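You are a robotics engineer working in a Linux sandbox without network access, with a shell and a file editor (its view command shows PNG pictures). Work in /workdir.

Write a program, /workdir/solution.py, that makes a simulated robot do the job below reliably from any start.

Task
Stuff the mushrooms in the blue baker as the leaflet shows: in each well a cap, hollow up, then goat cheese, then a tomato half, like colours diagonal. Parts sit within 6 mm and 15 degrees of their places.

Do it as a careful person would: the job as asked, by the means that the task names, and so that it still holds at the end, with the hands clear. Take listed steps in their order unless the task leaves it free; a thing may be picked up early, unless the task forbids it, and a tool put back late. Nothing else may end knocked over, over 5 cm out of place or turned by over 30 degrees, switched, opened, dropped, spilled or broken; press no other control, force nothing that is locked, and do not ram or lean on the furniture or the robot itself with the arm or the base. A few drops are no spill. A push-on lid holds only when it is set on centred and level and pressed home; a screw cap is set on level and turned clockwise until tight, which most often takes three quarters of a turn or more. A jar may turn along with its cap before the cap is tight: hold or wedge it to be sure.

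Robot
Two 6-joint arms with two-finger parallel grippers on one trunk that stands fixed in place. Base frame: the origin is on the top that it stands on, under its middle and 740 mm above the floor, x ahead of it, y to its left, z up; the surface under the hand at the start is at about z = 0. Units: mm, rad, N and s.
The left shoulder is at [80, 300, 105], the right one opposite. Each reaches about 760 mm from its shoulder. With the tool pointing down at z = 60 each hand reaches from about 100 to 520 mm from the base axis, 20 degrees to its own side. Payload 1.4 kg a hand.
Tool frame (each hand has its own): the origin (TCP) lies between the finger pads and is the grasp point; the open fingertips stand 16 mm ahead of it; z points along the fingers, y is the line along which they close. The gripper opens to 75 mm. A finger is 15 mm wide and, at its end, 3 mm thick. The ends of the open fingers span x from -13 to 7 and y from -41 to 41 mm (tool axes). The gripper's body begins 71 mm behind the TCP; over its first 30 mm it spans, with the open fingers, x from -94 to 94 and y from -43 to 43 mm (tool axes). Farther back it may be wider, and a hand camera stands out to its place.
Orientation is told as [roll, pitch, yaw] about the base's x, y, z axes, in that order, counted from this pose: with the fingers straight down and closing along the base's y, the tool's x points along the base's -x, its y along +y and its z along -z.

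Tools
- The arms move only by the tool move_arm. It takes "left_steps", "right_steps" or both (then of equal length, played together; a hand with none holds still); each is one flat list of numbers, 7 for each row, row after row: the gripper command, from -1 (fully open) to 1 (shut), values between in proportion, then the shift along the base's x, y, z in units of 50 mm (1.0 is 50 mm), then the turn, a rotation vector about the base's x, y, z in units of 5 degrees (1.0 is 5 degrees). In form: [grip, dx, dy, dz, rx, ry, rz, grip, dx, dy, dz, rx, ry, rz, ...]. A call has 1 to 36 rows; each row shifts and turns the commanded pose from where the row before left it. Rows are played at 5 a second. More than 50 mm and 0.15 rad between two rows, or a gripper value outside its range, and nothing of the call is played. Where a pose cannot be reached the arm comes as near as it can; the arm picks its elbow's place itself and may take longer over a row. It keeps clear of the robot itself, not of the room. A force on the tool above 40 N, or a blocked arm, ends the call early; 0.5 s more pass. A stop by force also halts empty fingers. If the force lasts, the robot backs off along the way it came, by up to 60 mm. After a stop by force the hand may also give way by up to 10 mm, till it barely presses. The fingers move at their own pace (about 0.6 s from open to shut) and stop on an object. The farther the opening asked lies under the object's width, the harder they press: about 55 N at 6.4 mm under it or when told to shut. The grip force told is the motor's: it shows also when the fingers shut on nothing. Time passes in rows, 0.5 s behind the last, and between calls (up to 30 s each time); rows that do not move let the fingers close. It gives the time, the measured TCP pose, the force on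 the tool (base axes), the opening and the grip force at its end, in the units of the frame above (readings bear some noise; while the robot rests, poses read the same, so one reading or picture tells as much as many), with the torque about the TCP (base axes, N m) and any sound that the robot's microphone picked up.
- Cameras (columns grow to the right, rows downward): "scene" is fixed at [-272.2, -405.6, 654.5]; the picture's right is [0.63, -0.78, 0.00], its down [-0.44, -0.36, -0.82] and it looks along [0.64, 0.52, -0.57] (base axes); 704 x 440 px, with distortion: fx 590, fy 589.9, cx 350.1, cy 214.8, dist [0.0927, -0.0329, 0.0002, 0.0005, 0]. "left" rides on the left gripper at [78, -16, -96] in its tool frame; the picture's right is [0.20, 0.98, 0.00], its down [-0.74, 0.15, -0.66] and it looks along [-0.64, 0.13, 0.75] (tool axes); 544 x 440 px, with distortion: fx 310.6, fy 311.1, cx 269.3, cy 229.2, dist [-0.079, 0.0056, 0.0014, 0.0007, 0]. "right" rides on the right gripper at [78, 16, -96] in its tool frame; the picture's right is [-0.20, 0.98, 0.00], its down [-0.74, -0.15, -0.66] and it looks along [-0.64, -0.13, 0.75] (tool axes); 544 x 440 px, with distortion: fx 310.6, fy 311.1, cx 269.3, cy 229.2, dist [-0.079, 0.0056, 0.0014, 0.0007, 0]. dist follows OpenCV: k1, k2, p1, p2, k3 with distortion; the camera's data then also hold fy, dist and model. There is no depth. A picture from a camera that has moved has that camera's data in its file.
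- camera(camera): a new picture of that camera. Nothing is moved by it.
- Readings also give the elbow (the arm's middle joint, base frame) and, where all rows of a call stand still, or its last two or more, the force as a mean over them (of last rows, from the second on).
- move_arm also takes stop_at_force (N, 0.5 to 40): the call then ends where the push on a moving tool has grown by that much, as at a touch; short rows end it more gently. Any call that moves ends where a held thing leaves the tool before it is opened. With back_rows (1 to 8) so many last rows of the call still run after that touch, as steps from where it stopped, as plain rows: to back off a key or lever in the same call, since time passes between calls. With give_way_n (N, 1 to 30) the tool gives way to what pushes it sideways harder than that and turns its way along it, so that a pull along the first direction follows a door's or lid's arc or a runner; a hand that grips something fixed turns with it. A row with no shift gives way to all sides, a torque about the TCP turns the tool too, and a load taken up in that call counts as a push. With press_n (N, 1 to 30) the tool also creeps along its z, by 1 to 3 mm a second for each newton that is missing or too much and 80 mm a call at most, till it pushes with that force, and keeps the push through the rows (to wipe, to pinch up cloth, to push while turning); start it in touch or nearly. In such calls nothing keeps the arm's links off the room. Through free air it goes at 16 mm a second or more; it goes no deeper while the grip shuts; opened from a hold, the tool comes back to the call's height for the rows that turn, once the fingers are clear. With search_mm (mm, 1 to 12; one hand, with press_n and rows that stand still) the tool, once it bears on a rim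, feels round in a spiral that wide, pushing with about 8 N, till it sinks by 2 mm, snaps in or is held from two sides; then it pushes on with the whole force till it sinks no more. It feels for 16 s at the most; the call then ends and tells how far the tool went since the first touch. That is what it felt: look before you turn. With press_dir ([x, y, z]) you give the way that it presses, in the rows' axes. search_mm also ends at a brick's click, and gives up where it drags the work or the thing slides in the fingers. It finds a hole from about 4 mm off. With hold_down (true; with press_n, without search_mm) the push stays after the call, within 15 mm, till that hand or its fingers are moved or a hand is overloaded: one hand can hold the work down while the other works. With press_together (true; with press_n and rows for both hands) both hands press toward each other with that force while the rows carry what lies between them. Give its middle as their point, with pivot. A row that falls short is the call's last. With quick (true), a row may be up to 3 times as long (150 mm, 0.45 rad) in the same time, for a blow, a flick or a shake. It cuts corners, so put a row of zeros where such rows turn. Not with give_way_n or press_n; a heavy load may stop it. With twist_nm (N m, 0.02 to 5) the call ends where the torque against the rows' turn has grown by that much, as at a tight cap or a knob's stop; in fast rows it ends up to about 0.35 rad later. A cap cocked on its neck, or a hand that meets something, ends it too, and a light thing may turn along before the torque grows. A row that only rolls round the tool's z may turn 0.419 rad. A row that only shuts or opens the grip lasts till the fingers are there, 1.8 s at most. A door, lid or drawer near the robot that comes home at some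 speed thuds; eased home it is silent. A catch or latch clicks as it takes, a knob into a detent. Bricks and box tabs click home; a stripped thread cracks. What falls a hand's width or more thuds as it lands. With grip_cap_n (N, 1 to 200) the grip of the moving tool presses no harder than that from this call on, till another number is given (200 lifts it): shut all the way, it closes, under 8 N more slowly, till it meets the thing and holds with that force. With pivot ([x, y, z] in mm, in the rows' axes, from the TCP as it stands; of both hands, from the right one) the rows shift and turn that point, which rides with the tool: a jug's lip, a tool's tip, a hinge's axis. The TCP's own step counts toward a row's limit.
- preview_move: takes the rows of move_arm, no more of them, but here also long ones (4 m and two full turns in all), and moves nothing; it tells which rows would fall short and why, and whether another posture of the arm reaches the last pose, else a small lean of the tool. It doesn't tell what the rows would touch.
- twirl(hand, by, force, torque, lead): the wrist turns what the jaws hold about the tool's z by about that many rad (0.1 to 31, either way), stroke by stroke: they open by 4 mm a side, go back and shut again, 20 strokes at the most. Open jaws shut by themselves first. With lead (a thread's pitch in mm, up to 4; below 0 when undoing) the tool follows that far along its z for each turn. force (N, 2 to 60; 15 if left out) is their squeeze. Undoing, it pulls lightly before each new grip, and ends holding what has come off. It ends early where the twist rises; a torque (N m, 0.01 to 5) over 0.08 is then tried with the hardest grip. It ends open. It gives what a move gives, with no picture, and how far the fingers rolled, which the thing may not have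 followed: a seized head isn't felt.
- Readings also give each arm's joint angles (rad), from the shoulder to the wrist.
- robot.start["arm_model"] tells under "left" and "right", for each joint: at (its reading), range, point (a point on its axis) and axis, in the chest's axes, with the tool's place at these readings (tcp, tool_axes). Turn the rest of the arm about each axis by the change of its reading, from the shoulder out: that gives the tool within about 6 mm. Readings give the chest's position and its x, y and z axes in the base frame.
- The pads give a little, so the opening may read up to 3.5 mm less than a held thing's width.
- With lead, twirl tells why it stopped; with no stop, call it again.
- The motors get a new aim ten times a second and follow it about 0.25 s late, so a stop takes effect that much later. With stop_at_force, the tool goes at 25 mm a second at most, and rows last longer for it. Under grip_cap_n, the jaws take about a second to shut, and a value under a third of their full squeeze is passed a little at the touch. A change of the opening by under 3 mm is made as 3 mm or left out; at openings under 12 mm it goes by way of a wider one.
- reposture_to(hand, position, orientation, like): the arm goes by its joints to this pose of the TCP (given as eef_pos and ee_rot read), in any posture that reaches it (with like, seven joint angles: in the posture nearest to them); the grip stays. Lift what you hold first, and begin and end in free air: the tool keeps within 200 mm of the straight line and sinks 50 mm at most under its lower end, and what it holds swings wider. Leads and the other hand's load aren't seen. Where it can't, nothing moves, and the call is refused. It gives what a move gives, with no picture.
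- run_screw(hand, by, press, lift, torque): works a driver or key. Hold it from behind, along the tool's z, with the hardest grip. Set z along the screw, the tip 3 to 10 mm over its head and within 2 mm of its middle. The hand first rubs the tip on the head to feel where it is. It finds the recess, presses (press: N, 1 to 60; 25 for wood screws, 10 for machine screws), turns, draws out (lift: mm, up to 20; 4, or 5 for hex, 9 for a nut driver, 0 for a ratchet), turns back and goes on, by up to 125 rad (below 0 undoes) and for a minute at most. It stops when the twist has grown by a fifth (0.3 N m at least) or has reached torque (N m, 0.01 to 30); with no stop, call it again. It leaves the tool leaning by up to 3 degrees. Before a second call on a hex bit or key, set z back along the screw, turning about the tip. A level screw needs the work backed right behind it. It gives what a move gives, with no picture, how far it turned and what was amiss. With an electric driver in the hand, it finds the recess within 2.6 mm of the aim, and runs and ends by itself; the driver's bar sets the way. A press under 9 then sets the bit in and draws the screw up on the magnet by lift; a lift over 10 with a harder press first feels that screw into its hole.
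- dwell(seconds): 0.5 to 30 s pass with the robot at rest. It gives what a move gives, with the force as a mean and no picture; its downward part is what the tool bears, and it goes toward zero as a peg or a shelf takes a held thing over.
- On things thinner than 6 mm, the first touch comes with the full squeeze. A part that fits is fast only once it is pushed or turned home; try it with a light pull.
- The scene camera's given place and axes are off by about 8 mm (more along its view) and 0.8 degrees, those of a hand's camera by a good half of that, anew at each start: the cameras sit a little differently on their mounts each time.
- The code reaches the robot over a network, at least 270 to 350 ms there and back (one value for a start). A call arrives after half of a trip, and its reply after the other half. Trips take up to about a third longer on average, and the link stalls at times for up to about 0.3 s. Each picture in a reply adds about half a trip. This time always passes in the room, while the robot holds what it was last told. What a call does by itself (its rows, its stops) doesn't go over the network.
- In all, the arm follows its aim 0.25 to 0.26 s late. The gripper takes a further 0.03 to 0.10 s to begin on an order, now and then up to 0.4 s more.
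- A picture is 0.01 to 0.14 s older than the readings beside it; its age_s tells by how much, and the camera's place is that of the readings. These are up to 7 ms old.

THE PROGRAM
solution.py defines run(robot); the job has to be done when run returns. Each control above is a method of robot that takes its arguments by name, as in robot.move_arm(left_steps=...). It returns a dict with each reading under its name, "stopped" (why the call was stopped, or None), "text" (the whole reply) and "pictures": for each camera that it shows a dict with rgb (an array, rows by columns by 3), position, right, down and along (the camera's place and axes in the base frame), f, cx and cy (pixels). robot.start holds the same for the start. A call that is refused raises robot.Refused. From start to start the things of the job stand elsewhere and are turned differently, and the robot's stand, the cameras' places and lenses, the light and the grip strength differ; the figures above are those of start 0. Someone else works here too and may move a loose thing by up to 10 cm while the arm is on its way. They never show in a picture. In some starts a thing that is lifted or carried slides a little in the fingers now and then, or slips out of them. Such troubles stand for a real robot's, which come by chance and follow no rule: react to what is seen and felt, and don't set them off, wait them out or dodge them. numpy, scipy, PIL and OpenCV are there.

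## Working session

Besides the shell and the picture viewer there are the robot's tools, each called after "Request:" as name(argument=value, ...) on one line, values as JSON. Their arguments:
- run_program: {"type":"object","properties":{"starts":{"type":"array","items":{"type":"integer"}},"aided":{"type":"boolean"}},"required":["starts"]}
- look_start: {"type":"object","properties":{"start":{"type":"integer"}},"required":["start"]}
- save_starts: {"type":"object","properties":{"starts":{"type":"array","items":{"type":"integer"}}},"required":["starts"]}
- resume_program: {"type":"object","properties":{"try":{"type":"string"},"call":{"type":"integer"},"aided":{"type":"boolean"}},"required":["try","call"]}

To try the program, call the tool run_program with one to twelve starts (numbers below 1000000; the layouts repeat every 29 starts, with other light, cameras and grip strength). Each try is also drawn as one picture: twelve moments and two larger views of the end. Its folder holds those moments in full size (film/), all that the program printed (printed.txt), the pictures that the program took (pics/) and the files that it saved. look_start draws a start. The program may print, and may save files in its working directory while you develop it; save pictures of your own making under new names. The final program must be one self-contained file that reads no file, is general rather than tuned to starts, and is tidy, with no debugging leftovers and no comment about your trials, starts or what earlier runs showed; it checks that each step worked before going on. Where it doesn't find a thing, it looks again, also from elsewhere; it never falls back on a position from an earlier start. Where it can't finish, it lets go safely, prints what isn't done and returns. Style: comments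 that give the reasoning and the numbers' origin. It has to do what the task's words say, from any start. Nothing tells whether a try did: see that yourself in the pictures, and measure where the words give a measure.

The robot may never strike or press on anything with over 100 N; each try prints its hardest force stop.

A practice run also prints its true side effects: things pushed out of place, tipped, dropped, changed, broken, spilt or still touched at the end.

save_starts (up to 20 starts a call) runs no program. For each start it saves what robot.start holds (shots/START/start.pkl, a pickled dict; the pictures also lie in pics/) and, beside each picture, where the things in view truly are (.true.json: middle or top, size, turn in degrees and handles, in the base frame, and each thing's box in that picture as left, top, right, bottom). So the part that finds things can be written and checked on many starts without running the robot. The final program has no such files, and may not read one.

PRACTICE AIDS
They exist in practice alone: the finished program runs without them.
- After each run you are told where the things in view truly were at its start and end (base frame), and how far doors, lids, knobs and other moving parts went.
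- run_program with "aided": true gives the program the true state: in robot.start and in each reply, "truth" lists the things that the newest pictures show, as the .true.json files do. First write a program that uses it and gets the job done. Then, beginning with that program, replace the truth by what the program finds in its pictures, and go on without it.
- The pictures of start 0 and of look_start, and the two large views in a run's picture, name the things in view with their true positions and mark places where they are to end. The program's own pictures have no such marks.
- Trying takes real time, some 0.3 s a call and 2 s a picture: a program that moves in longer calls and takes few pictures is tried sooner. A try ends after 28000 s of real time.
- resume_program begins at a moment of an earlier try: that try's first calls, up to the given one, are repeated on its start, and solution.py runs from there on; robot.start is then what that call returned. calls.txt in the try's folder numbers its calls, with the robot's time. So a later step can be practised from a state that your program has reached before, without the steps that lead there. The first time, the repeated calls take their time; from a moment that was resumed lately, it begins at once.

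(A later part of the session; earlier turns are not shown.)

```bash
cd /workdir; cat src/00_head.py src/10_geometry.py src/20_view.py src/30_arm.py
```

```text
"""Stuff four mushroom caps in the blue baker."""
import cv2
import numpy as np
from numpy.linalg import inv, norm
from scipy.ndimage import uniform_filter
from scipy.spatial.transform import Rotation


# ---------------------------------------------------------------- geometry
# Poses are 4 x 4 matrices, and most helpers also take whole arrays of them.

def turn(axis, angle):
    """The turn by an angle about the x, y or z axis (0, 1 or 2)."""
    angle = np.asarray(angle, float)
    i, j = (axis + 1) % 3, (axis + 2) % 3
    pose = np.tile(np.eye(4), angle.shape + (1, 1))
    pose[..., i, i] = pose[..., j, j] = np.cos(angle)
    pose[..., j, i], pose[..., i, j] = np.sin(angle), -np.sin(angle)
    return pose


def shift(vector):
    vector = np.asarray(vector, float)
    pose = np.tile(np.eye(4), vector.shape[:-1] + (1, 1))
    pose[..., :3, 3] = vector
    return pose


def nudge(six):
    """The pose made of a shift and a rotation vector."""
    pose = shift(six[:3])
    pose[:3, :3] = cv2.Rodrigues(np.array(six[3:], float))[0]
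    return pose


def carry(pose, points):
    """Points given in a pose's own axes, in the axes round it."""
    return points @ np.swapaxes(pose[..., :3, :3], -1, -2) + pose[..., None, :3, 3]


def unit(vectors):
    return vectors / np.maximum(norm(vectors, axis=-1, keepdims=True), 1e-9)


def circle(count):
    """Unit vectors evenly round the z axis."""
    angle = np.arange(count) * 2 * np.pi / count
    return np.stack([np.cos(angle), np.sin(angle), 0 * angle], -1)


def lean(pose):
    """The angle between a pose's z axis and the plumb line, in degrees."""
    return np.degrees(np.arccos(np.clip(abs(pose[..., 2, 2]), 0, 1)))


def apart(a, b):
    """The distance between two poses as seen from above."""
    return norm(a[..., :2, 3] - b[..., :2, 3], axis=-1)


def to_segment(points, a, b):
    """The distance of points from the line between a and b."""
    along = np.clip(((points - a) * (b - a)).sum(-1) / ((b - a) ** 2).sum(-1), 0, 1)
    return norm(points - a - along[..., None] * (b - a), axis=-1)


def refine(misfit, x, spread, noise, rounds=4):
    """Least squares that ignores outliers, for unknowns expected within `spread` of zero.

    Misfits well over `noise` lose their say (Cauchy weights). Neighbouring edge
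    points share their errors, so each counts as a fifth of a measurement.
    """
    spread = np.asarray(spread, float)
    for _ in range(rounds):
        now = misfit(x)
        slope = np.stack([(misfit(x + 1e-3 * step) - now) / 1e-3 for step in np.diag(spread)])
        weighted = slope * 0.2 / (noise ** 2 + now ** 2)
        x = x - spread * np.linalg.solve(weighted @ slope.T + np.eye(len(x)),
                                         weighted @ now + x / spread)
    return x


# ---------------------------------------------------------------- pictures

# A finger's outline as its hand's camera sees it (tool axes, y from the pad's face):
# down the back edge, across the tip and up the outer front edge, which has a kink.
FINGER_OUTLINE = np.array([[-42.6, 0.6, -31.9], [-4.2, -1.1, 12.3], [7.3, -0.8, 13.8],
                           [8.1, 1.8, 13.9], [8.7, 6.3, -13.7], [7.1, 37.3, -84.6]])
BODY_ROW = 335      # the gripper's body fills the picture from about here down


def finger_outline(gap, side):
    return (FINGER_OUTLINE + [0, gap / 2, 0]) * [1, side, 1]


def told_pose(picture):
    """Where the robot believes the camera to be."""
    pose = shift(picture["position"])
    axes = np.transpose([picture["right"], picture["down"], picture["along"]])
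    pose[:3, :3] = Rotation.from_matrix(axes).as_matrix()
    return pose


class View:
    """A picture of a hand's camera, with the arm's posture when it was taken."""

    def __init__(self, arm, picture):
        self.arm, self.rgb, self.gap = arm, picture["rgb"], arm.gap
        self.soft = cv2.GaussianBlur(self.rgb.astype(np.float32), (0, 0), 0.8)
        # In log colours a shadow is a mere offset; the 8 calms the grain in the dark.
        self.logs = np.log(self.soft + 8)
        self.focal = np.array([picture["f"], picture["fy"]])
        self.centre = np.array([picture["cx"], picture["cy"]])
        self.dist = np.array(picture["dist"], float)
        self.joints = arm.joints

    @property
    def tool(self):
        return self.arm.true_pose(self.joints)

    @property
    def camera(self):
        return self.tool @ self.arm.mount()

    @property
    def eye(self):
        return self.camera[:3, 3]

    @property
    def wood(self):
        """The log colour of the table, the warmest thing that fills much of any view."""
        colours = self.logs[self.clear() > 0][::7]
        warmth = colours[:, 0] - colours[:, 2]
        return np.median(colours[warmth >= np.percentile(warmth, 70)], 0)

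    def project(self, points, camera=None):
        """Pixels of points; what lies far outside the lens's field stays outside the picture."""
        camera = self.camera if camera is None else camera
        local = (points - camera[:3, 3]) @ camera[:3, :3]
        xy = local[..., :2] / np.maximum(local[..., 2:], 0.4 * norm(local, axis=-1, keepdims=True))
        k1, k2, p1, p2, k3 = self.dist
        r2 = np.minimum((xy ** 2).sum(-1, keepdims=True), 1.8)      # 1.8 is just past the corners
        bent = xy * (1 + r2 * (k1 + r2 * (k2 + r2 * k3)) + 2 * xy @ [[p2], [p1]]) + r2 * [p2, p1]
        return bent * self.focal + self.centre

    def clear(self, things=()):
        """1 where the picture shows the room, 0 where the hand or these point sets hide it."""
        mask = np.ones(self.rgb.shape[:2], np.uint8)
        for side in (-1, 1):
            pixels = self.project(finger_outline(self.gap, side), self.arm.mount())
            down = [[pixels[-1, 0], len(mask)], [pixels[0, 0], len(mask)]]
            cv2.fillPoly(mask, [np.vstack([pixels, down]).round().astype(np.int32)], 0)
        mask[BODY_ROW:] = 0
        for points in things:
            cv2.fillConvexPoly(mask, cv2.convexHull(self.project(points).astype(np.int32)), 0)
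        return cv2.erode(mask, np.ones((5, 5)))

    def from_above(self, image, xs, ys, z):
        """An image laid out on the level z (rows along x), and where that is in sight."""
        x, y = np.meshgrid(xs, ys, indexing="ij")
        pixels = self.project(np.stack([x, y, np.full(x.shape, z)], -1))
        return sample(image, pixels), sample(self.clear(), pixels) > 0

    def across(self, points, tangents, camera=None):
        """Pixels of edge points, and the picture's directions square to the edge."""
        pixels = self.project(points, camera)
        along = unit(self.project(points + 0.1 * tangents, camera) - pixels)
        return pixels, along[:, ::-1] * [-1, 1]


def sample(image, pixels):
    """An image's values at a 2D array of pixels; zero outside it."""
    return cv2.remap(image, np.ascontiguousarray(pixels, np.float32), None, cv2.INTER_LINEAR)


def disc(radius):
    return cv2.getStructuringElement(cv2.MORPH_ELLIPSE, (2 * round(radius) + 1,) * 2)


def scan_lines(pixels, normals, reach):
    """Short lines of pixels across an edge, in half-pixel steps, and these steps."""
    steps = np.arange(-reach - 1, reach + 1.1, 0.5)
    return pixels[:, None] + normals[:, None] * steps[:, None], steps


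def peaks(values, steps):
    """For each row: at which step it peaks (by a parabola through the best three), and how high."""
    best = values[:, 1:-1].argmax(1) + 1
    before, top, after = (values[np.arange(len(best)), best + k] for k in (-1, 0, 1))
    fine = (before - after) / np.minimum(before - 2 * top + after, -1e-9)
    return steps[best] + 0.25 * np.clip(fine, -2, 2), top


def rise(values):
    """The slope along scan lines, per pixel."""
    return cv2.GaussianBlur(np.gradient(values, 0.5, axis=1), (5, 1), 1)


class Edges:
    """Points of a model, each with the place and direction of the edge found for it."""

    def __init__(self, view, points, pixels, normals):
        self.view, self.points, self.pixels, self.normals = view, points, pixels, normals

    def misfit(self, pose, camera):
        seen = self.view.project(carry(pose, self.points), camera)
        return ((seen - self.pixels) * self.normals).sum(1)


# ---------------------------------------------------------------- the arms

# The arm's build, from robot.start["arm_model"]. Its joints are: swivel, shoulder,
# elbow, wrist pitch (these three in one upright plane), wrist swing and roll.
SHOULDER_OUT, SHOULDER_UP = 20.0, 105.0
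UPPER_ARM, FOREARM, FOREARM_BEND, WRIST_LINK = 264.0, 252.24, 0.2402, 74.0
WRIST_TO_TCP = np.array([44.0, 0.0, 166.3])
# The swivel is kept from facing backward, and the elbow 0.2 rad short of straight.
JOINTS_LOW = np.array([-2.0, -1.536, 0.44, -1.536, -1.536, -2.059])
JOINTS_HIGH = np.array([2.0, 2.059, 3.054, 1.536, 1.536, 2.059])
TOOL_DOWN = np.diag([-1.0, 1.0, -1.0, 1.0])
FULL_OPENING = 75.0

# What makes the readings wrong, and by about how much: the six joints' zeros, the
# TCP's place at rest, the hand's seat on the wrist and the camera's seat on the hand.
ZEROS, ARM_SHIFT, HAND_SHIFT = slice(0, 6), slice(6, 9), slice(9, 12)
CAMERA_SHIFT, CAMERA_TURN = slice(12, 15), slice(15, 18)
ERROR_SPREAD = np.repeat([0.01, 0.04, 3.0, 2.5, 4.5, 0.008], 3)


class Setback(Exception):
    """A step did not work out; the job looks at the table and tries again."""


class Arm:
    """One arm. Joint angles are as read; poses are true ones, as far as `error` is known."""

    def __init__(self, robot, side):
        self.robot, self.side = robot, side
        self.sign = 1 if side == "left" else -1
        self.foot = np.array([60.0, 300.0 * self.sign, 0.0])
        self.read(robot.start)
        self.told_mount = inv(self.read_pose) @ told_pose(robot.start["pictures"][side])
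        self.rest = self.joints
        self.error = np.zeros(len(ERROR_SPREAD))
        self.opening = FULL_OPENING     # as ordered
        self.load = None                # the part in the fingers, with its pose in tool axes

    def read(self, reply):
        pose = shift(reply[self.side + "_eef_pos"])
        pose[:3, :3] = Rotation.from_euler("xyz", reply[self.side + "_ee_rot"]).as_matrix()
        self.read_pose, self.gap = pose @ TOOL_DOWN, reply[self.side + "_finger_gap"]

    @property
    def width(self):
        """The widest that the fingers stand during the next move."""
        return max(self.gap, self.opening)

    @property
    def joints(self):
        return self.inverse(self.read_pose)

    @property
    def pose(self):
        return self.true_pose(self.joints)

    def links(self, joints):
        """The poses of the shoulder, the elbow, the wrist's pitch and swing joints and the tool."""
        swivel, lift, bend, pitch, swing, roll = np.moveaxis(joints, -1, 0)
        shoulder = shift(self.foot) @ turn(2, swivel) @ shift([SHOULDER_OUT, 0, SHOULDER_UP])
        elbow = shoulder @ turn(1, lift) @ shift([0, 0, UPPER_ARM])
        wrist = elbow @ turn(1, bend - FOREARM_BEND) @ shift([0, 0, FOREARM])
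        hand = wrist @ turn(1, pitch + FOREARM_BEND - np.pi) @ shift([0, 0, -WRIST_LINK])
        tool = hand @ turn(0, swing) @ turn(2, roll) @ TOOL_DOWN @ shift(WRIST_TO_TCP)
        return shoulder, elbow, wrist, hand, tool

    def inverse(self, pose):
        """The joint angles for a pose; beyond the arm's reach the elbow comes out straight."""
        x, y, z = np.moveaxis((pose @ shift(-WRIST_TO_TCP))[..., :3, 3] - self.foot, -1, 0)
        swivel = np.arctan2(y, x)
        m = turn(2, -swivel) @ pose @ TOOL_DOWN
        pitch = np.arctan2(m[..., 0, 2], m[..., 2, 2])
        swing = -np.arcsin(np.clip(m[..., 1, 2], -1, 1))
        roll = np.arctan2(m[..., 1, 0], m[..., 1, 1])
        out = np.hypot(x, y) + WRIST_LINK * np.sin(pitch) - SHOULDER_OUT
        up = z + WRIST_LINK * np.cos(pitch) - SHOULDER_UP
        cosine = (out ** 2 + up ** 2 - UPPER_ARM ** 2 - FOREARM ** 2) / (2 * UPPER_ARM * FOREARM)
        bend = np.arccos(np.clip(cosine, -1, 1))
        lift = np.arctan2(out, up) - np.arctan2(FOREARM * np.sin(bend),
                                                UPPER_ARM + FOREARM * np.cos(bend))
        bend = bend + FOREARM_BEND
        return np.stack([swivel, lift, bend, pitch + np.pi - lift - bend, swing, roll], -1)

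    def arm_shift(self, error):
        """The readings are nearly right at rest, whatever the zeros; this shift makes them so."""
        read, true = self.links(np.array([self.rest, self.rest + error[ZEROS]]))[-1]
        return error[ARM_SHIFT] + (read - true @ shift(error[HAND_SHIFT]))[:3, 3]

    def true_pose(self, joints, error=None):
        error = self.error if error is None else error
        tool = self.links(joints + error[ZEROS])[-1]
        return shift(self.arm_shift(error)) @ tool @ shift(error[HAND_SHIFT])

    def joints_for(self, pose):
        tool = shift(-self.arm_shift(self.error)) @ pose @ shift(-self.error[HAND_SHIFT])
        return self.inverse(tool) - self.error[ZEROS]

    def mount(self, error=None):
        """The camera's true pose in tool axes."""
        error = self.error if error is None else error
        return shift(error[CAMERA_SHIFT]) @ self.told_mount @ nudge([0, 0, 0, *error[CAMERA_TURN]])

    def slant(self, poses, point):
        """By how many degrees off the plumb line the camera sees a point from these tool poses."""
        return np.degrees(np.arccos(unit((poses @ self.mount())[..., :3, 3] - point)[..., 2]))

    def joint_room(self, joints):
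        """How far the nearest joint is from its end, by the reading or in truth."""
        both = np.stack([joints, joints + self.error[ZEROS]])
        return np.minimum(both - JOINTS_LOW, JOINTS_HIGH - both).min((0, -1))

    def rows(self, path):
        """Rows that lead from the measured pose through these joint angles.

        Counting from the measured pose makes each call take out the lag left by the last.
        """
        poses = np.concatenate([[self.read_pose], self.links(np.array(path))[-1]])
        turns = Rotation.from_matrix((poses[1:] @ inv(poses[:-1]))[:, :3, :3]).as_rotvec()
        grip = np.full(len(turns), 1 - 2 * self.opening / FULL_OPENING)
        return np.c_[grip, np.diff(poses[:, :3, 3], axis=0) / 50, turns / np.radians(5)]

    def play(self, rows, **options):
        for first in range(0, len(rows), 36):
            steps = {self.side + "_steps": rows[first:first + 36].ravel().tolist()}
            reply = self.robot.move_arm(**steps, **options)
            self.read(reply)
            if reply["stopped"]:
                raise Setback(reply["stopped"])

    def follow(self, path, stride=40.0, **options):
        """Play a densely sampled path in rows of `stride` mm at most (and 0.13 of 0.15 rad)."""
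        path = np.vstack([self.joints, path])
        rows = self.rows(path[1:])
        size = np.maximum(norm(rows[:, 1:4], axis=1) * 50 / stride,
                          norm(rows[:, 4:], axis=1) * np.radians(5) / 0.13)
        done = np.r_[0, np.cumsum(size)]
        marks = np.linspace(0, done[-1], int(done[-1]) + 2)[1:]
        path = np.stack([np.interp(marks, done, angles) for angles in path.T], -1)
        self.play(self.rows(path), **options)

    def slide(self, goal, stride=15.0, **options):
        """Go a short way in a straight line."""
        start = self.pose
        twist = Rotation.from_matrix((inv(start) @ goal)[:3, :3]).as_rotvec()
        poses = [shift(t * (goal - start)[:3, 3]) @ start @ nudge([0, 0, 0, *(t * twist)])
                 for t in np.linspace(0, 1, 13)[1:]]
        self.follow(self.joints_for(np.array(poses)), stride, **options)

    def settle(self, goal):
        """Friction leaves the tool a few mm off; some small steps more take that out.

        Gives what is left. A step down that the tool doesn't follow adds to its push on
        whatever it may bear on, so such steps add up to 3 mm at most.
        """
        ordered = lowest = self.pose[2, 3]
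        for _ in range(6):
            miss, lowest = (goal - self.pose)[:3, 3], min(lowest, self.pose[2, 3])
            down = np.clip(-miss[2], 0, 3 - np.clip(lowest - ordered, 0, 3))
            if norm(miss[:2]) < 0.8 and down < 0.8 and miss[2] < 1.2:
                break
            ordered -= down
            self.slide(shift([0, 0, max(-miss[2], 0) - down]) @ goal)
        return (goal - self.pose)[:3, 3]

    def is_allowed(self, path):
        """Whether the robot's own guard against self-collision lets this path through."""
        steps = {self.side + "_steps": self.rows(path).ravel().tolist()}
        return self.side + " hand would fall short" not in self.robot.preview_move(**steps)["text"]

    def set_opening(self, opening):
        self.opening = opening
        self.play(np.array([[1 - 2 * opening / FULL_OPENING, 0, 0, 0, 0, 0, 0]]))

    def shut(self, force):
        """Close on a part. A gentle grip takes up to two seconds, which are ten rows."""
        self.opening = 0
        self.play(np.tile([1.0, 0, 0, 0, 0, 0, 0], (10, 1)), grip_cap_n=force)

    def look(self):
        picture = self.robot.camera(camera=self.side)["pictures"][self.side]
        # The arm settles by up to 1 mm after a move's reading; the picture tells where to.
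        self.read_pose = told_pose(picture) @ inv(self.told_mount)
        return View(self, picture)
```

```bash
cd /workdir; cat src/40_baker.py src/50_parts.py src/55_find.py
```

```text
# ---------------------------------------------------------------- the baker as a ruler

# The baker's measures, from edges fitted in close pictures. Its origin is under its
# middle, with x along the handles. Its outline is |x|^4.8 + |y|^4.8 = 88^4.8.
BAKER_HALF, BAKER_POWER, BAKER_TOP = 88.0, 4.8, 15.0
HANDLE_END, HANDLE_HALF, HANDLE_TOP = 106.0, 30.0, 12.0
WELLS = 42.0 * np.array([[1, 1, 0], [-1, -1, 0], [1, -1, 0], [-1, 1, 0]])
WELL_RIM, WELL_FLOOR = (31.3, 13.6), (29.0, 7.3)      # radius and height of these edges
WELL_BOTTOM = 6.0
RIM, FLOOR, TOP, FOOT = range(4)


def on_baker(x, y, grown=0.0):
    """Which points, in the baker's axes, lie over its body or handles."""
    body = abs(x) ** BAKER_POWER + abs(y) ** BAKER_POWER < (BAKER_HALF + grown) ** BAKER_POWER
    return body | (abs(x) < HANDLE_END + grown) & (abs(y) < HANDLE_HALF + grown)


def baker_edge_points():
    """Points on the baker's edges, their outward directions and which edge each is on."""
    edges = [(well + circle(48) * radius + [0, 0, z], circle(48), kind) for well in WELLS
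             for kind, (radius, z) in ((RIM, WELL_RIM), (FLOOR, WELL_FLOOR))]
    side = circle(160)
    side = side / (abs(side) ** BAKER_POWER).sum(1, keepdims=True) ** (1 / BAKER_POWER)
    side = side[abs(side[:, 1]) * BAKER_HALF > HANDLE_HALF + 4]
    outward = unit(np.sign(side) * abs(side) ** (BAKER_POWER - 1))
    edges += [(side * BAKER_HALF + [0, 0, z], outward, kind)
              for kind, z in ((TOP, BAKER_TOP), (FOOT, -1.4))]
    end = np.linspace([HANDLE_END, 3, HANDLE_TOP], [HANDLE_END, HANDLE_HALF - 3, HANDLE_TOP], 7)
    flank = np.linspace([92, HANDLE_HALF, HANDLE_TOP], [HANDLE_END - 3, HANDLE_HALF, HANDLE_TOP], 4)
    for mirror in np.sign(WELLS) + [0, 0, 1]:
        edges += [(points * mirror, np.tile(out * mirror, (len(points), 1)), TOP)
                  for points, out in ((end, [1, 0, 0]), (flank, [0, 1, 0]))]
    return (np.vstack([points for points, _, _ in edges]), np.vstack([out for _, out, _ in edges]),
            np.concatenate([np.full(len(points), kind) for points, _, kind in edges]))


BAKER_EDGES = baker_edge_points()


def spot_baker(view):
    """The baker's rough pose: where its shape holds the most blue against the least round it."""
    step = 4.0
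    xs, ys = np.arange(0, 720, step), np.arange(-320, 680, step)
    logs, seen = view.from_above(view.logs, xs, ys, BAKER_TOP)
    # Green over red tells the baker from the slate, which is bluish too. The wood
    # that fills most of the view sets the zero, whatever the light's colour.
    blue = logs[..., 1] - logs[..., 0]
    if not seen.any():
        return None
    blue = (np.clip((blue - np.percentile(blue[seen], 25) - 0.28) / 0.15, -1, 1) * seen)
    x, y = np.meshgrid(*[np.arange(-32, 33) * step] * 2, indexing="ij")
    best = (0.3, None)      # a baker in full sight scores nearly 1
    for yaw in np.radians(np.arange(-90, 90, 7.5)):
        u, v = x * np.cos(yaw) + y * np.sin(yaw), y * np.cos(yaw) - x * np.sin(yaw)
        shape = 2.0 * on_baker(u, v) - on_baker(u, v, 16)
        score = cv2.filter2D(blue, -1, shape / abs(shape).sum(), borderType=cv2.BORDER_CONSTANT)
        i, j = np.unravel_index(score.argmax(), score.shape)
        if score[i, j] > best[0]:
            best = (score[i, j], shift([xs[i], ys[j], 0]) @ turn(2, yaw))
    return best[1]


def fit_baker(view, guess, spread, hiding=(), filling=()):
    """Fit the baker's edges. Gives its pose and the edges, or None where too few agree.

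    `hiding` and `filling` are the hulls of things about it, and in it (in its axes).
    """
    points, outward, kind = BAKER_EDGES
    logs, camera, x = view.logs, view.camera, np.zeros(6)
    bright, blue = logs.mean(2), logs[..., 2] - logs[..., 0]
    for reach in (12, 10, 8, 6, 4, 3, 2):
        pose = guess @ nudge(x)
        placed, out = carry(pose, points), outward @ pose[:3, :3].T
        pixels, normals = view.across(placed, np.cross([0, 0, 1], out), camera)
        lines, steps = scan_lines(pixels, normals, reach)
        clear = sample(view.clear([*hiding, *(carry(pose, hull) for hull in filling)]), lines)
        # A wall shows its foot only from the side that it faces.
        facing = (unit(camera[:3, 3] - placed) * out).sum(1)
        shown = np.choose(kind, [facing < 0.6, facing < -0.15, facing < 0.1, facing > 0.15])
        shown &= clear[:, abs(steps) <= 1].all(1)
        # A well's wall is darker than the top and the floor; outside, the blue ends.
        signal = np.choose(kind[:, None], [sample(bright, lines), -sample(bright, lines),
                                           -sample(blue, lines), -sample(blue, lines)])
        offset, strength = peaks(rise(signal) * clear, steps)
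        good = shown & (strength > 0.025)
        if good.sum() < 30:
            return None
        edges = Edges(view, points[good], (pixels + normals * offset[:, None])[good], normals[good])
        x = refine(lambda x: edges.misfit(guess @ nudge(x), camera), x, spread, max(0.5, reach / 5))
    agree = (abs(edges.misfit(guess @ nudge(x), camera)) < 1).sum()
    return (guess @ nudge(x), edges) if agree > max(30, 0.55 * shown.sum()) else None


def find_baker(view, hiding=(), filling=(), before=np.eye(4)):
    """Find and fit the baker in a view whose camera may be off by some degrees.

    It looks the same turned by half a turn; the pose nearer to the one `before` is given.
    """
    guess = spot_baker(view)
    if guess is None:
        return None
    guess = guess @ turn(2, 0 if guess[:2, 0] @ before[:2, 0] >= 0 else np.pi)
    return fit_baker(view, guess, [15, 15, 15, 0.06, 0.06, 0.06], hiding, filling)


def find_fingers(views):
    """The open fingers' edges, which tell where the camera truly sits on the hand.

    In the mean of several views the room blurs away and the dark fingers stay sharp.
    """
    view, mount = views[0], views[0].arm.told_mount
    mean = np.mean([each.logs.mean(2) for each in views], 0)
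    points, tangents = [], []
    for side in (-1, 1):
        corners = finger_outline(view.gap, side)
        for a, b, count in zip(corners, corners[1:], (14, 3, 2, 8, 14)):
            for t in (np.arange(count) + 0.5) / count:
                points.append(a + t * (b - a))
                tangents.append(unit(a - b) * side)
    points, tangents = np.array(points[3:-3]), np.array(tangents[3:-3])
    # Try every shift of the camera up to three times its usual error, then close in.
    normals = view.across(points, tangents, mount)[1]
    shifts = np.stack(np.meshgrid(*[np.arange(-14.0, 15)] * 3), -1).reshape(-1, 3)
    pixels, soft = view.project(points - shifts[:, None], mount), cv2.GaussianBlur(mean, (0, 0), 1.2)
    contrast = sample(soft, pixels + normals) - sample(soft, pixels - normals)
    x = np.zeros(len(ERROR_SPREAD))
    x[CAMERA_SHIFT] = shifts[np.clip(contrast, -0.04, 0.12).sum(1).argmax()]
    for reach in (5, 3, 2):
        pixels, normals = view.across(points, tangents, view.arm.mount(x))
        lines, steps = scan_lines(pixels, normals, reach)
        offset, strength = peaks(rise(sample(np.exp(mean), lines)), steps)
        good = strength > 2     # grey levels a pixel
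        edges = Edges(view, points[good], (pixels + normals * offset[:, None])[good], normals[good])
        x = refine(lambda x: edges.misfit(np.eye(4), view.arm.mount(x)), x, ERROR_SPREAD, 0.4)
    view.arm.error = x
    return edges


def calibrate(fingers, sightings):
    """Find the arms' errors by making all sightings of the baker agree on one level pose.

    Gives that pose and each sighting's typical misfit in pixels.
    """
    arms, size = [edges.view.arm for edges in fingers], len(ERROR_SPREAD)
    first = sightings[0][0]
    start = shift([*first[:2, 3], 0]) @ turn(2, np.arctan2(first[1, 0], first[0, 0]))
    # The baker looks the same turned by half a turn.
    flips = [turn(2, 0 if pose[:2, 0] @ start[:2, 0] > 0 else np.pi) for pose, _ in sightings]

    def baker(x):
        return start @ nudge([x[0], x[1], 0, 0, 0, x[2]])

    def misfits(x):
        error = dict(zip(arms, x[3:].reshape(-1, size)))
        cameras = [edges.view.arm.true_pose(edges.view.joints, error[edges.view.arm])
                   @ edges.view.arm.mount(error[edges.view.arm]) for _, edges in sightings]
        # A sighting is also off as a whole by the joints' play, so it counts for less.
        return ([edges.misfit(baker(x) @ flip, camera) / 2
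                 for (_, edges), flip, camera in zip(sightings, flips, cameras)]
                + [edges.misfit(np.eye(4), arm.mount(error[arm])) for edges, arm in zip(fingers, arms)])

    x = np.concatenate([np.zeros(3)] + [arm.error for arm in arms])
    spread = np.r_[50, 50, 0.2, np.tile(ERROR_SPREAD, len(arms))]
    for noise in (8, 3, 1, 0.5):
        x = refine(lambda x: np.concatenate(misfits(x)), x, spread, noise, rounds=3)
    for arm, error in zip(arms, x[3:].reshape(-1, size)):
        arm.error = error
    return baker(x), np.array([2 * np.median(abs(each)) for each in misfits(x)[:len(sightings)]])


# ---------------------------------------------------------------- the parts

FINGERTIP = 17.0        # the tool's z of the fingers' ends: 16 mm, and 1 mm for how the camera is placed
LEVEL = 10.0            # degrees; a smaller tilt is within the scatter of the fits
TIPPED = 55.0           # degrees; beyond it a cheese or a tomato half falls on its side
FINGERTIPS = np.array([[x, y, FINGERTIP] for x in (-4, 8) for y in (-1.0, 1.0)])


class Shape:
    """A round part. Heights count from the middle of its underside."""

    def __init__(self, profile, ring, grip, tips, force, surround, seat):
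        self.profile = np.array(profile, float)     # radius and height, from the bottom up
        self.radius, self.height = self.profile.max(0)
        self.ring = ring            # radius and height of a sharp edge on its top, if it has one
        self.grip = grip            # the height at which the pads take it
        self.tips = tips            # how far down the fingertips reach
        self.force = force          # the limit for the grip
        self.surround = surround    # the height of what is under the fingertips in its place
        self.seat = seat            # the height at which the next layer rests on it
        self.hull, self.skin = (np.vstack([circle(count) * r + [0, 0, z] for r, z in self.profile])
                                for count in (12, 90))

    def opening(self, play):
        return min(FULL_OPENING, 2 * (self.radius + play))

    def hold(self, pitch, roll):
        """The tool's pose on the part, leaning about the line between the pads and across it.

        A fingertip spans x from -4 to 8. Its lower corner goes to the height for the tips,
        and the part's axis midway across the pad as that is at the height for the grip.
        A roll raises one finger, so both then go a little deeper.
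        """
        way, slope = (1 if pitch >= 0 else -1), abs(np.tan(pitch)) + 1e-9
        behind = (self.grip - self.tips) * slope
        ahead = min(behind / slope ** 2, 12 / np.cos(pitch) - behind)
        corner = (shift([way * (ahead - behind) / 2, 0, self.grip]) @ turn(0, roll)
                  @ shift([0, 0, self.tips - self.grip - self.radius * roll ** 2]))
        return corner @ turn(1, pitch) @ TOOL_DOWN @ shift([6 * way - 2, 0, -FINGERTIP])


# The profiles come from outlines fitted in close pictures. Soft food dents from 7 N and the
# jaws pass their limit by up to 4 N, so only the springy, heavier cap gets more than the least.
CAP = Shape([(16, 0), (21, 2.2), (24.8, 5.2), (27.8, 9), (29.6, 14), (29.7, 17.5), (28.5, 21),
             (25.7, 24.3)], ring=(22.6, 24), grip=16, tips=9.5, force=3, surround=9, seat=15)
CHEESE = Shape([(15.8, 0), (16.6, 0.8), (16.6, 19.2), (15.8, 20)],
               ring=(16, 19.8), grip=16, tips=10, force=1, surround=9.3, seat=20)
TOMATO = Shape([(12.8, 0), (13.1, 3), (13.1, 6), (12.8, 9), (12.1, 12.1), (11, 15.2), (9.4, 17.3),
                (7.5, 19.2), (5.3, 20.4), (2, 21.1)],
               ring=None, grip=8, tips=2.5, force=1, surround=0, seat=21)
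SHAPES = {"cap": CAP, "cheese": CHEESE, "red": TOMATO, "yellow": TOMATO}


class Part:
    def __init__(self, kind, pose):
        self.kind, self.shape, self.pose = kind, SHAPES[kind], pose
        self.doubts = 0     # how often it was looked for here in vain

    @property
    def hull(self):
        return carry(self.pose, self.shape.hull)

    @property
    def middle(self):
        return carry(self.pose, np.array([[0, 0, self.shape.height / 2]]))[0]

    @property
    def foot(self):
        """The point under its middle that is as low as its lowest point."""
        return np.r_[self.middle[:2], self.hull[:, 2].min()]

    @property
    def lowest(self):
        """Where it bears on its support."""
        return self.foot if lean(self.pose) < LEVEL else self.hull[self.hull[:, 2].argmin()]

    def within(self, frame):
        """The same part in the axes round the frame that its pose is given in."""
        return Part(self.kind, frame @ self.pose)

    def moved(self, x):
        """Shifted along the table's axes, and tilted about its middle and its own x and y."""
        move = nudge([*x[:3], *(self.pose[:3, :2] @ x[3:])])
        return Part(self.kind, shift(self.middle) @ move @ shift(-self.middle) @ self.pose)

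    def level(self):
        """The same part standing level, its middle where it was."""
        return Part(self.kind, shift(self.middle - [0, 0, self.shape.height / 2]))

    def under(self, other):
        """The same part, shifted sideways till its middle is in plumb with another's."""
        return self.within(shift((other.middle - self.middle) * [1, 1, 0]))

    def overlaps(self, other):
        return apart(self.pose, other.pose) < max(self.shape.radius, other.shape.radius) + 3


# ---------------------------------------------------------------- finding the parts

ROUND = circle(48)
# Log colours as purple against green, warm against cool and brightness, each in units of
# what light and shade alone do to it. The first hardly changes, so it has the most say.
TELLING = np.float32([[1, -2, 1], [1, 0, -1], [1, 1, 1]]).T / np.float32([0.05, 0.15, 2.5])
PALE = np.float32([[1, 0, -1], [1, 1, 1]]).T / np.float32([0.2, 1])      # for the cheese
# What a real part reaches and plugs, cables and meat don't: the share of its edge that
# fits within a pixel, and how well its inside stands out. A cap's edge is the faintest.
LEAST_FIT = {"cap": 0.66, "cheese": 0.78, "red": 0.78, "yellow": 0.78}
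SURE_FIT = 0.85     # no other pose is tried after this, and no less counts for a part on its side
LEAST_CONTRAST = {"cap": 0.35, "cheese": 0.92, "red": 0.6, "yellow": 0.6}
# How far a part may be from where it is expected: mm sideways and in height, rad of tilt,
# and the share by which the fingers may have squashed it.
UNKNOWN, FROM_AFAR, CLOSE_BY = (12, 4, 0.25, 0), (5, 2, 0.2, 0), (2.5, 2, 0.15, 0)
AT_HAND, HELD, SEATED = (2, 1.5, 0.05, 0), (2, 2, 0.1, 0.05), (4, 1, 0.2, 0)


def band(image, lines):
    """An image's values on scan lines, averaged over five pixels along the edge."""
    along = unit(lines[:, -1:] - lines[:, :1])[..., ::-1] * [-1, 1]
    return np.mean([sample(image, lines + along * k) for k in (-2, -1, 0, 1, 2)], 0)


def part_edges(view, part, reach, clear, above=0):
    """The edges found near a part's outline and top edge, and for each point if it is in sight.

    Only what is `above` so many mm of the part's height is used.
    """
    shape, camera = part.shape, view.camera
    found, in_sight = [], []

    def scan(points, pixels, normals, slope, least, weight):
        lines, steps = scan_lines(pixels, normals, reach)
        colours = band(view.soft, lines) + 8
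        offset, strength = peaks(slope(colours), steps)
        in_sight.append(sample(clear, lines).all(1))
        good = in_sight[-1] & (strength > least)
        found.append((points[good], (pixels + normals * offset[:, None])[good], weight * normals[good]))

    def leaving_own_colour(colours):
        # Logs would shift a blurred edge to its dark side, so only the direction comes from them.
        away = unit(np.log(colours[:, -3:].mean(1)) @ TELLING - own)
        return rise(np.einsum("lsc,lc->ls", colours / colours.mean(1, keepdims=True) @ TELLING, away))

    def any_change(colours):
        # A cheese is white, grey or brown, as the light falls on it.
        return norm(rise(colours / colours.mean(1, keepdims=True) @ PALE), axis=2)

    def brightening(colours):
        return rise(colours.sum(2) / colours.sum(2).mean(1, keepdims=True))

    # In each direction of the picture, the outline is the point that stands out farthest.
    pixels = view.project(carry(part.pose, shape.skin), camera)
    outmost = (pixels @ ROUND[:, :2].T).argmax(0)
    used = shape.skin[outmost, 2] >= above
    outline = shape.skin[outmost[used]], pixels[outmost[used]], ROUND[used, :2]
    if part.kind == "cheese":
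        scan(*outline, any_change, 0.1, 1)
    else:
        inner = (0.88 * pixels[outmost] + 0.12 * pixels[outmost].mean(0))[None]
        shown = sample(clear, inner)[0] > 0
        own = np.median(sample(view.logs, inner)[0, shown | ~shown.any()], 0) @ TELLING
        scan(*outline, leaving_own_colour, 0.3, 1)
    if shape.ring:
        points, outward = ROUND * shape.ring[0] + [0, 0, shape.ring[1]], ROUND @ part.pose[:3, :3].T
        placed, tangents = carry(part.pose, points), np.cross(part.pose[:3, 2], outward)
        # These edges are rounded, so the light shifts them, and they count for less.
        if part.kind == "cap":      # its dark hollow gives way to its light rim
            scan(points, *view.across(placed, tangents, camera), brightening, 0.025, 0.4)
        else:                       # where the side shows under the top
            near = (unit(camera[:3, 3] - placed) * outward).sum(1) > (0 if above else 0.1)
            if near.any():
                scan(points[near], *view.across(placed[near], tangents[near], camera), any_change, 0.1, 0.5)
    return Edges(view, *map(np.concatenate, zip(*found))), np.concatenate(in_sight)


def fit_part(view, guess, spread, reaches, clear, above=0):
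    """Fit a part's edges. Gives the part, the share of them in sight and the share of those that agree."""
    sideways, height, tilt, squash = spread
    if not guess.shape.ring and lean(guess.pose) < TIPPED:
        tilt /= 2       # an upright dome's outline tells little of its tilt
    # Light and blur make a part look larger or smaller by about 0.2 mm all round.
    spread = [sideways, sideways, height, tilt, tilt, 0.2 / guess.shape.radius, squash + 1e-4]
    camera, axes, x = view.camera, view.tool[:3, :3], np.zeros(7)

    def as_seen(x):
        part, stretch = guess.moved(x[:5]), np.eye(4)
        stretch[:3, :3] = axes * (1 + x[5] - np.array([0, x[6], 0])) @ axes.T
        return part.within(shift(part.middle) @ stretch @ shift(-part.middle))

    for reach in reaches:
        edges, in_sight = part_edges(view, as_seen(x), reach, clear, above)
        x = refine(lambda x: edges.misfit(as_seen(x).pose, camera), x, spread, max(0.5, reach / 5), 3)
    # Close by, a part's own unevenness shows: 0.6 mm are allowed for it.
    part = guess.moved(x[:5])
    allowed = max(1, 0.6 * view.focal[0] / norm(part.middle - camera[:3, 3]))
    agree = (abs(edges.misfit(as_seen(x).pose, camera)) < allowed).sum()
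    return part, in_sight.mean(), agree / max(in_sight.sum(), 1)


def refit_part(view, guess, spread, above=0, hiding=()):
    """A part that is expected within some millimetres of a guess, or None."""
    clear, best = view.clear(hiding), (LEAST_FIT[guess.kind] - 0.15, None)
    # From straight above, a tilt is hard to tell, so a level part is tried as well.
    rounds = [[guess.level(), guess] if lean(guess.pose) > 10 else [guess]]
    rounds += [[guess.moved([*offset, 0, 0])] for offset in circle(6) * 5]
    for starts in rounds:
        for start in starts:
            part, shown, agree = fit_part(view, start, spread, (10, 7, 5, 3, 2), clear, above)
            if shown > 0.4 and agree > best[0] + 0.03 and norm(part.middle - guess.middle) < 15:
                best = (agree, part)
        if best[0] > LEAST_FIT[guess.kind]:
            break
    return best[1]


def tints(view, kind):
    """Pictures in one of which a kind of part stands out from its ground by about 1 or more."""
    r, g, b = np.moveaxis(view.logs, -1, 0)
    purple = r - 2 * g + b
    if kind == "cap":
        # It is more purple than the wood by 0.13 and warmer than the slate by 0.35; meat is redder.
        return np.dstack([purple / 0.07, (r - b) / 0.3]) - np.float32(10) * (purple > 0.45)[..., None]
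    return np.dstack([{"cheese": np.minimum(r, b) / 0.25, "red": purple / 0.4, "yellow": -purple / 0.4}[kind]])


def spot_parts(view, kind, tint):
    """Rough places of such parts: where the tint drops off all round a circle of their size."""
    step, shape, camera = 2.0, SHAPES[kind], view.camera[:3, 3]
    level = 4 + (shape.height if kind == "cheese" else shape.height / 2)
    reach = 1.5 * (camera[2] - level)       # beyond it the view is too flat
    xs, ys = (np.arange(max(low, middle - reach), min(high, middle + reach), step)
              for middle, low, high in zip(camera, (-40, -380), (680, 700)))
    tint, seen = view.from_above(tint, xs, ys, level)
    tint[~seen] = np.nan
    tint = np.atleast_3d(cv2.GaussianBlur(tint, (3, 3), 0.8))

    def ahead(image, mm):
        return np.roll(image, -(mm / step).round().astype(int), (0, 1))
    score = 0
    for way in circle(16)[:, :2]:
        drop = np.nan_to_num(np.clip(ahead(tint, -3 * way) - ahead(tint, 3 * way), -1, 1)).max(2)
        # A slanting view or a tilt makes an oval of the circle.
        score = score + np.max([ahead(drop, (shape.radius + k) * way) for k in (-4, 0, 4)], 0) / 16
    score = cv2.GaussianBlur(score, (0, 0), 1.5)
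    best = (score == cv2.dilate(score, disc(shape.radius / step))) & (score > 0.62)
    return [Part(kind, shift([xs[i], ys[j], 4])) for i, j in np.argwhere(best)]


def stands_out(view, part, tint, clear):
    """From 0 to 1, how far a part's whole inside has more of the tint than what is round it."""
    radius, height = part.shape.ring if part.kind == "cheese" else (part.shape.radius, part.shape.grip)
    rim = view.project(carry(part.pose, ROUND * radius + [0, 0, height]))
    if lean(part.pose) > TIPPED:        # that ring is seen edge on, so its outline serves
        pixels = view.project(part.hull)
        rim = pixels[(pixels @ ROUND[:, :2].T).argmax(0)]
    rays = rim.mean(0) + np.array([0.2, 0.4, 0.6, 0.8, 1.35])[:, None, None] * (rim - rim.mean(0))
    values, seen = np.atleast_3d(sample(cv2.blur(tint, (3, 3)), rays)), sample(clear, rays) > 0
    if not (seen[:-1].any() and seen[-1].any()):
        return 0
    drops = np.percentile(values[:-1][seen[:-1]], 40, axis=0) - values[-1][seen[-1]]
    return np.clip(drops.max(1), 0, 1).mean()


def fit_new_part(view, rough, locate, clear):
    """Like fit_part, for a part of which it isn't known how it lies."""
    # Most parts lie level. One that doesn't fit so may lean on an edge, any way round,
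    # or lie on its side after a fall; a cap is too flat for that.
    tilts = [(0, 0), *(circle(5)[:, :2] * 0.45), *(circle(0 if rough.kind == "cap" else 12)[:, :2] * 1.7)]
    best = (rough, 0, 0)
    for tilt in tilts:
        guess = locate(rough.moved([0, 0, 0, *tilt]), view.eye)
        if guess is not None:
            fit = fit_part(view, guess, UNKNOWN, (8, 5, 3, 2), clear)
            if fit[2] > max(best[2] + 0.05, SURE_FIT if lean(fit[0].pose) > TIPPED else 0):
                best = fit
        if not 0.1 < best[2] < SURE_FIT:
            break
    return best


def find_parts(view, locate):
    """The parts in a view, each with a mark for how well it shows.

    `locate` gives a first sighting its distance, or drops it.
    """
    found, clear = [], view.clear()
    for kind in SHAPES:
        tint = tints(view, kind)
        for rough in filter(None, (locate(each, view.eye) for each in spot_parts(view, kind, tint))):
            if stands_out(view, rough, tint, clear) < 0.9 * LEAST_CONTRAST[kind]:
                continue
            part, shown, agree = fit_new_part(view, rough, locate, clear)
            if shown > 0.7 and agree > LEAST_FIT[kind] and stands_out(view, part, tint, clear) > LEAST_CONTRAST[kind]:
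                sight = view.eye - part.middle
                found.append((part, shown * agree * unit(sight)[2] / norm(sight)))
    return found
```

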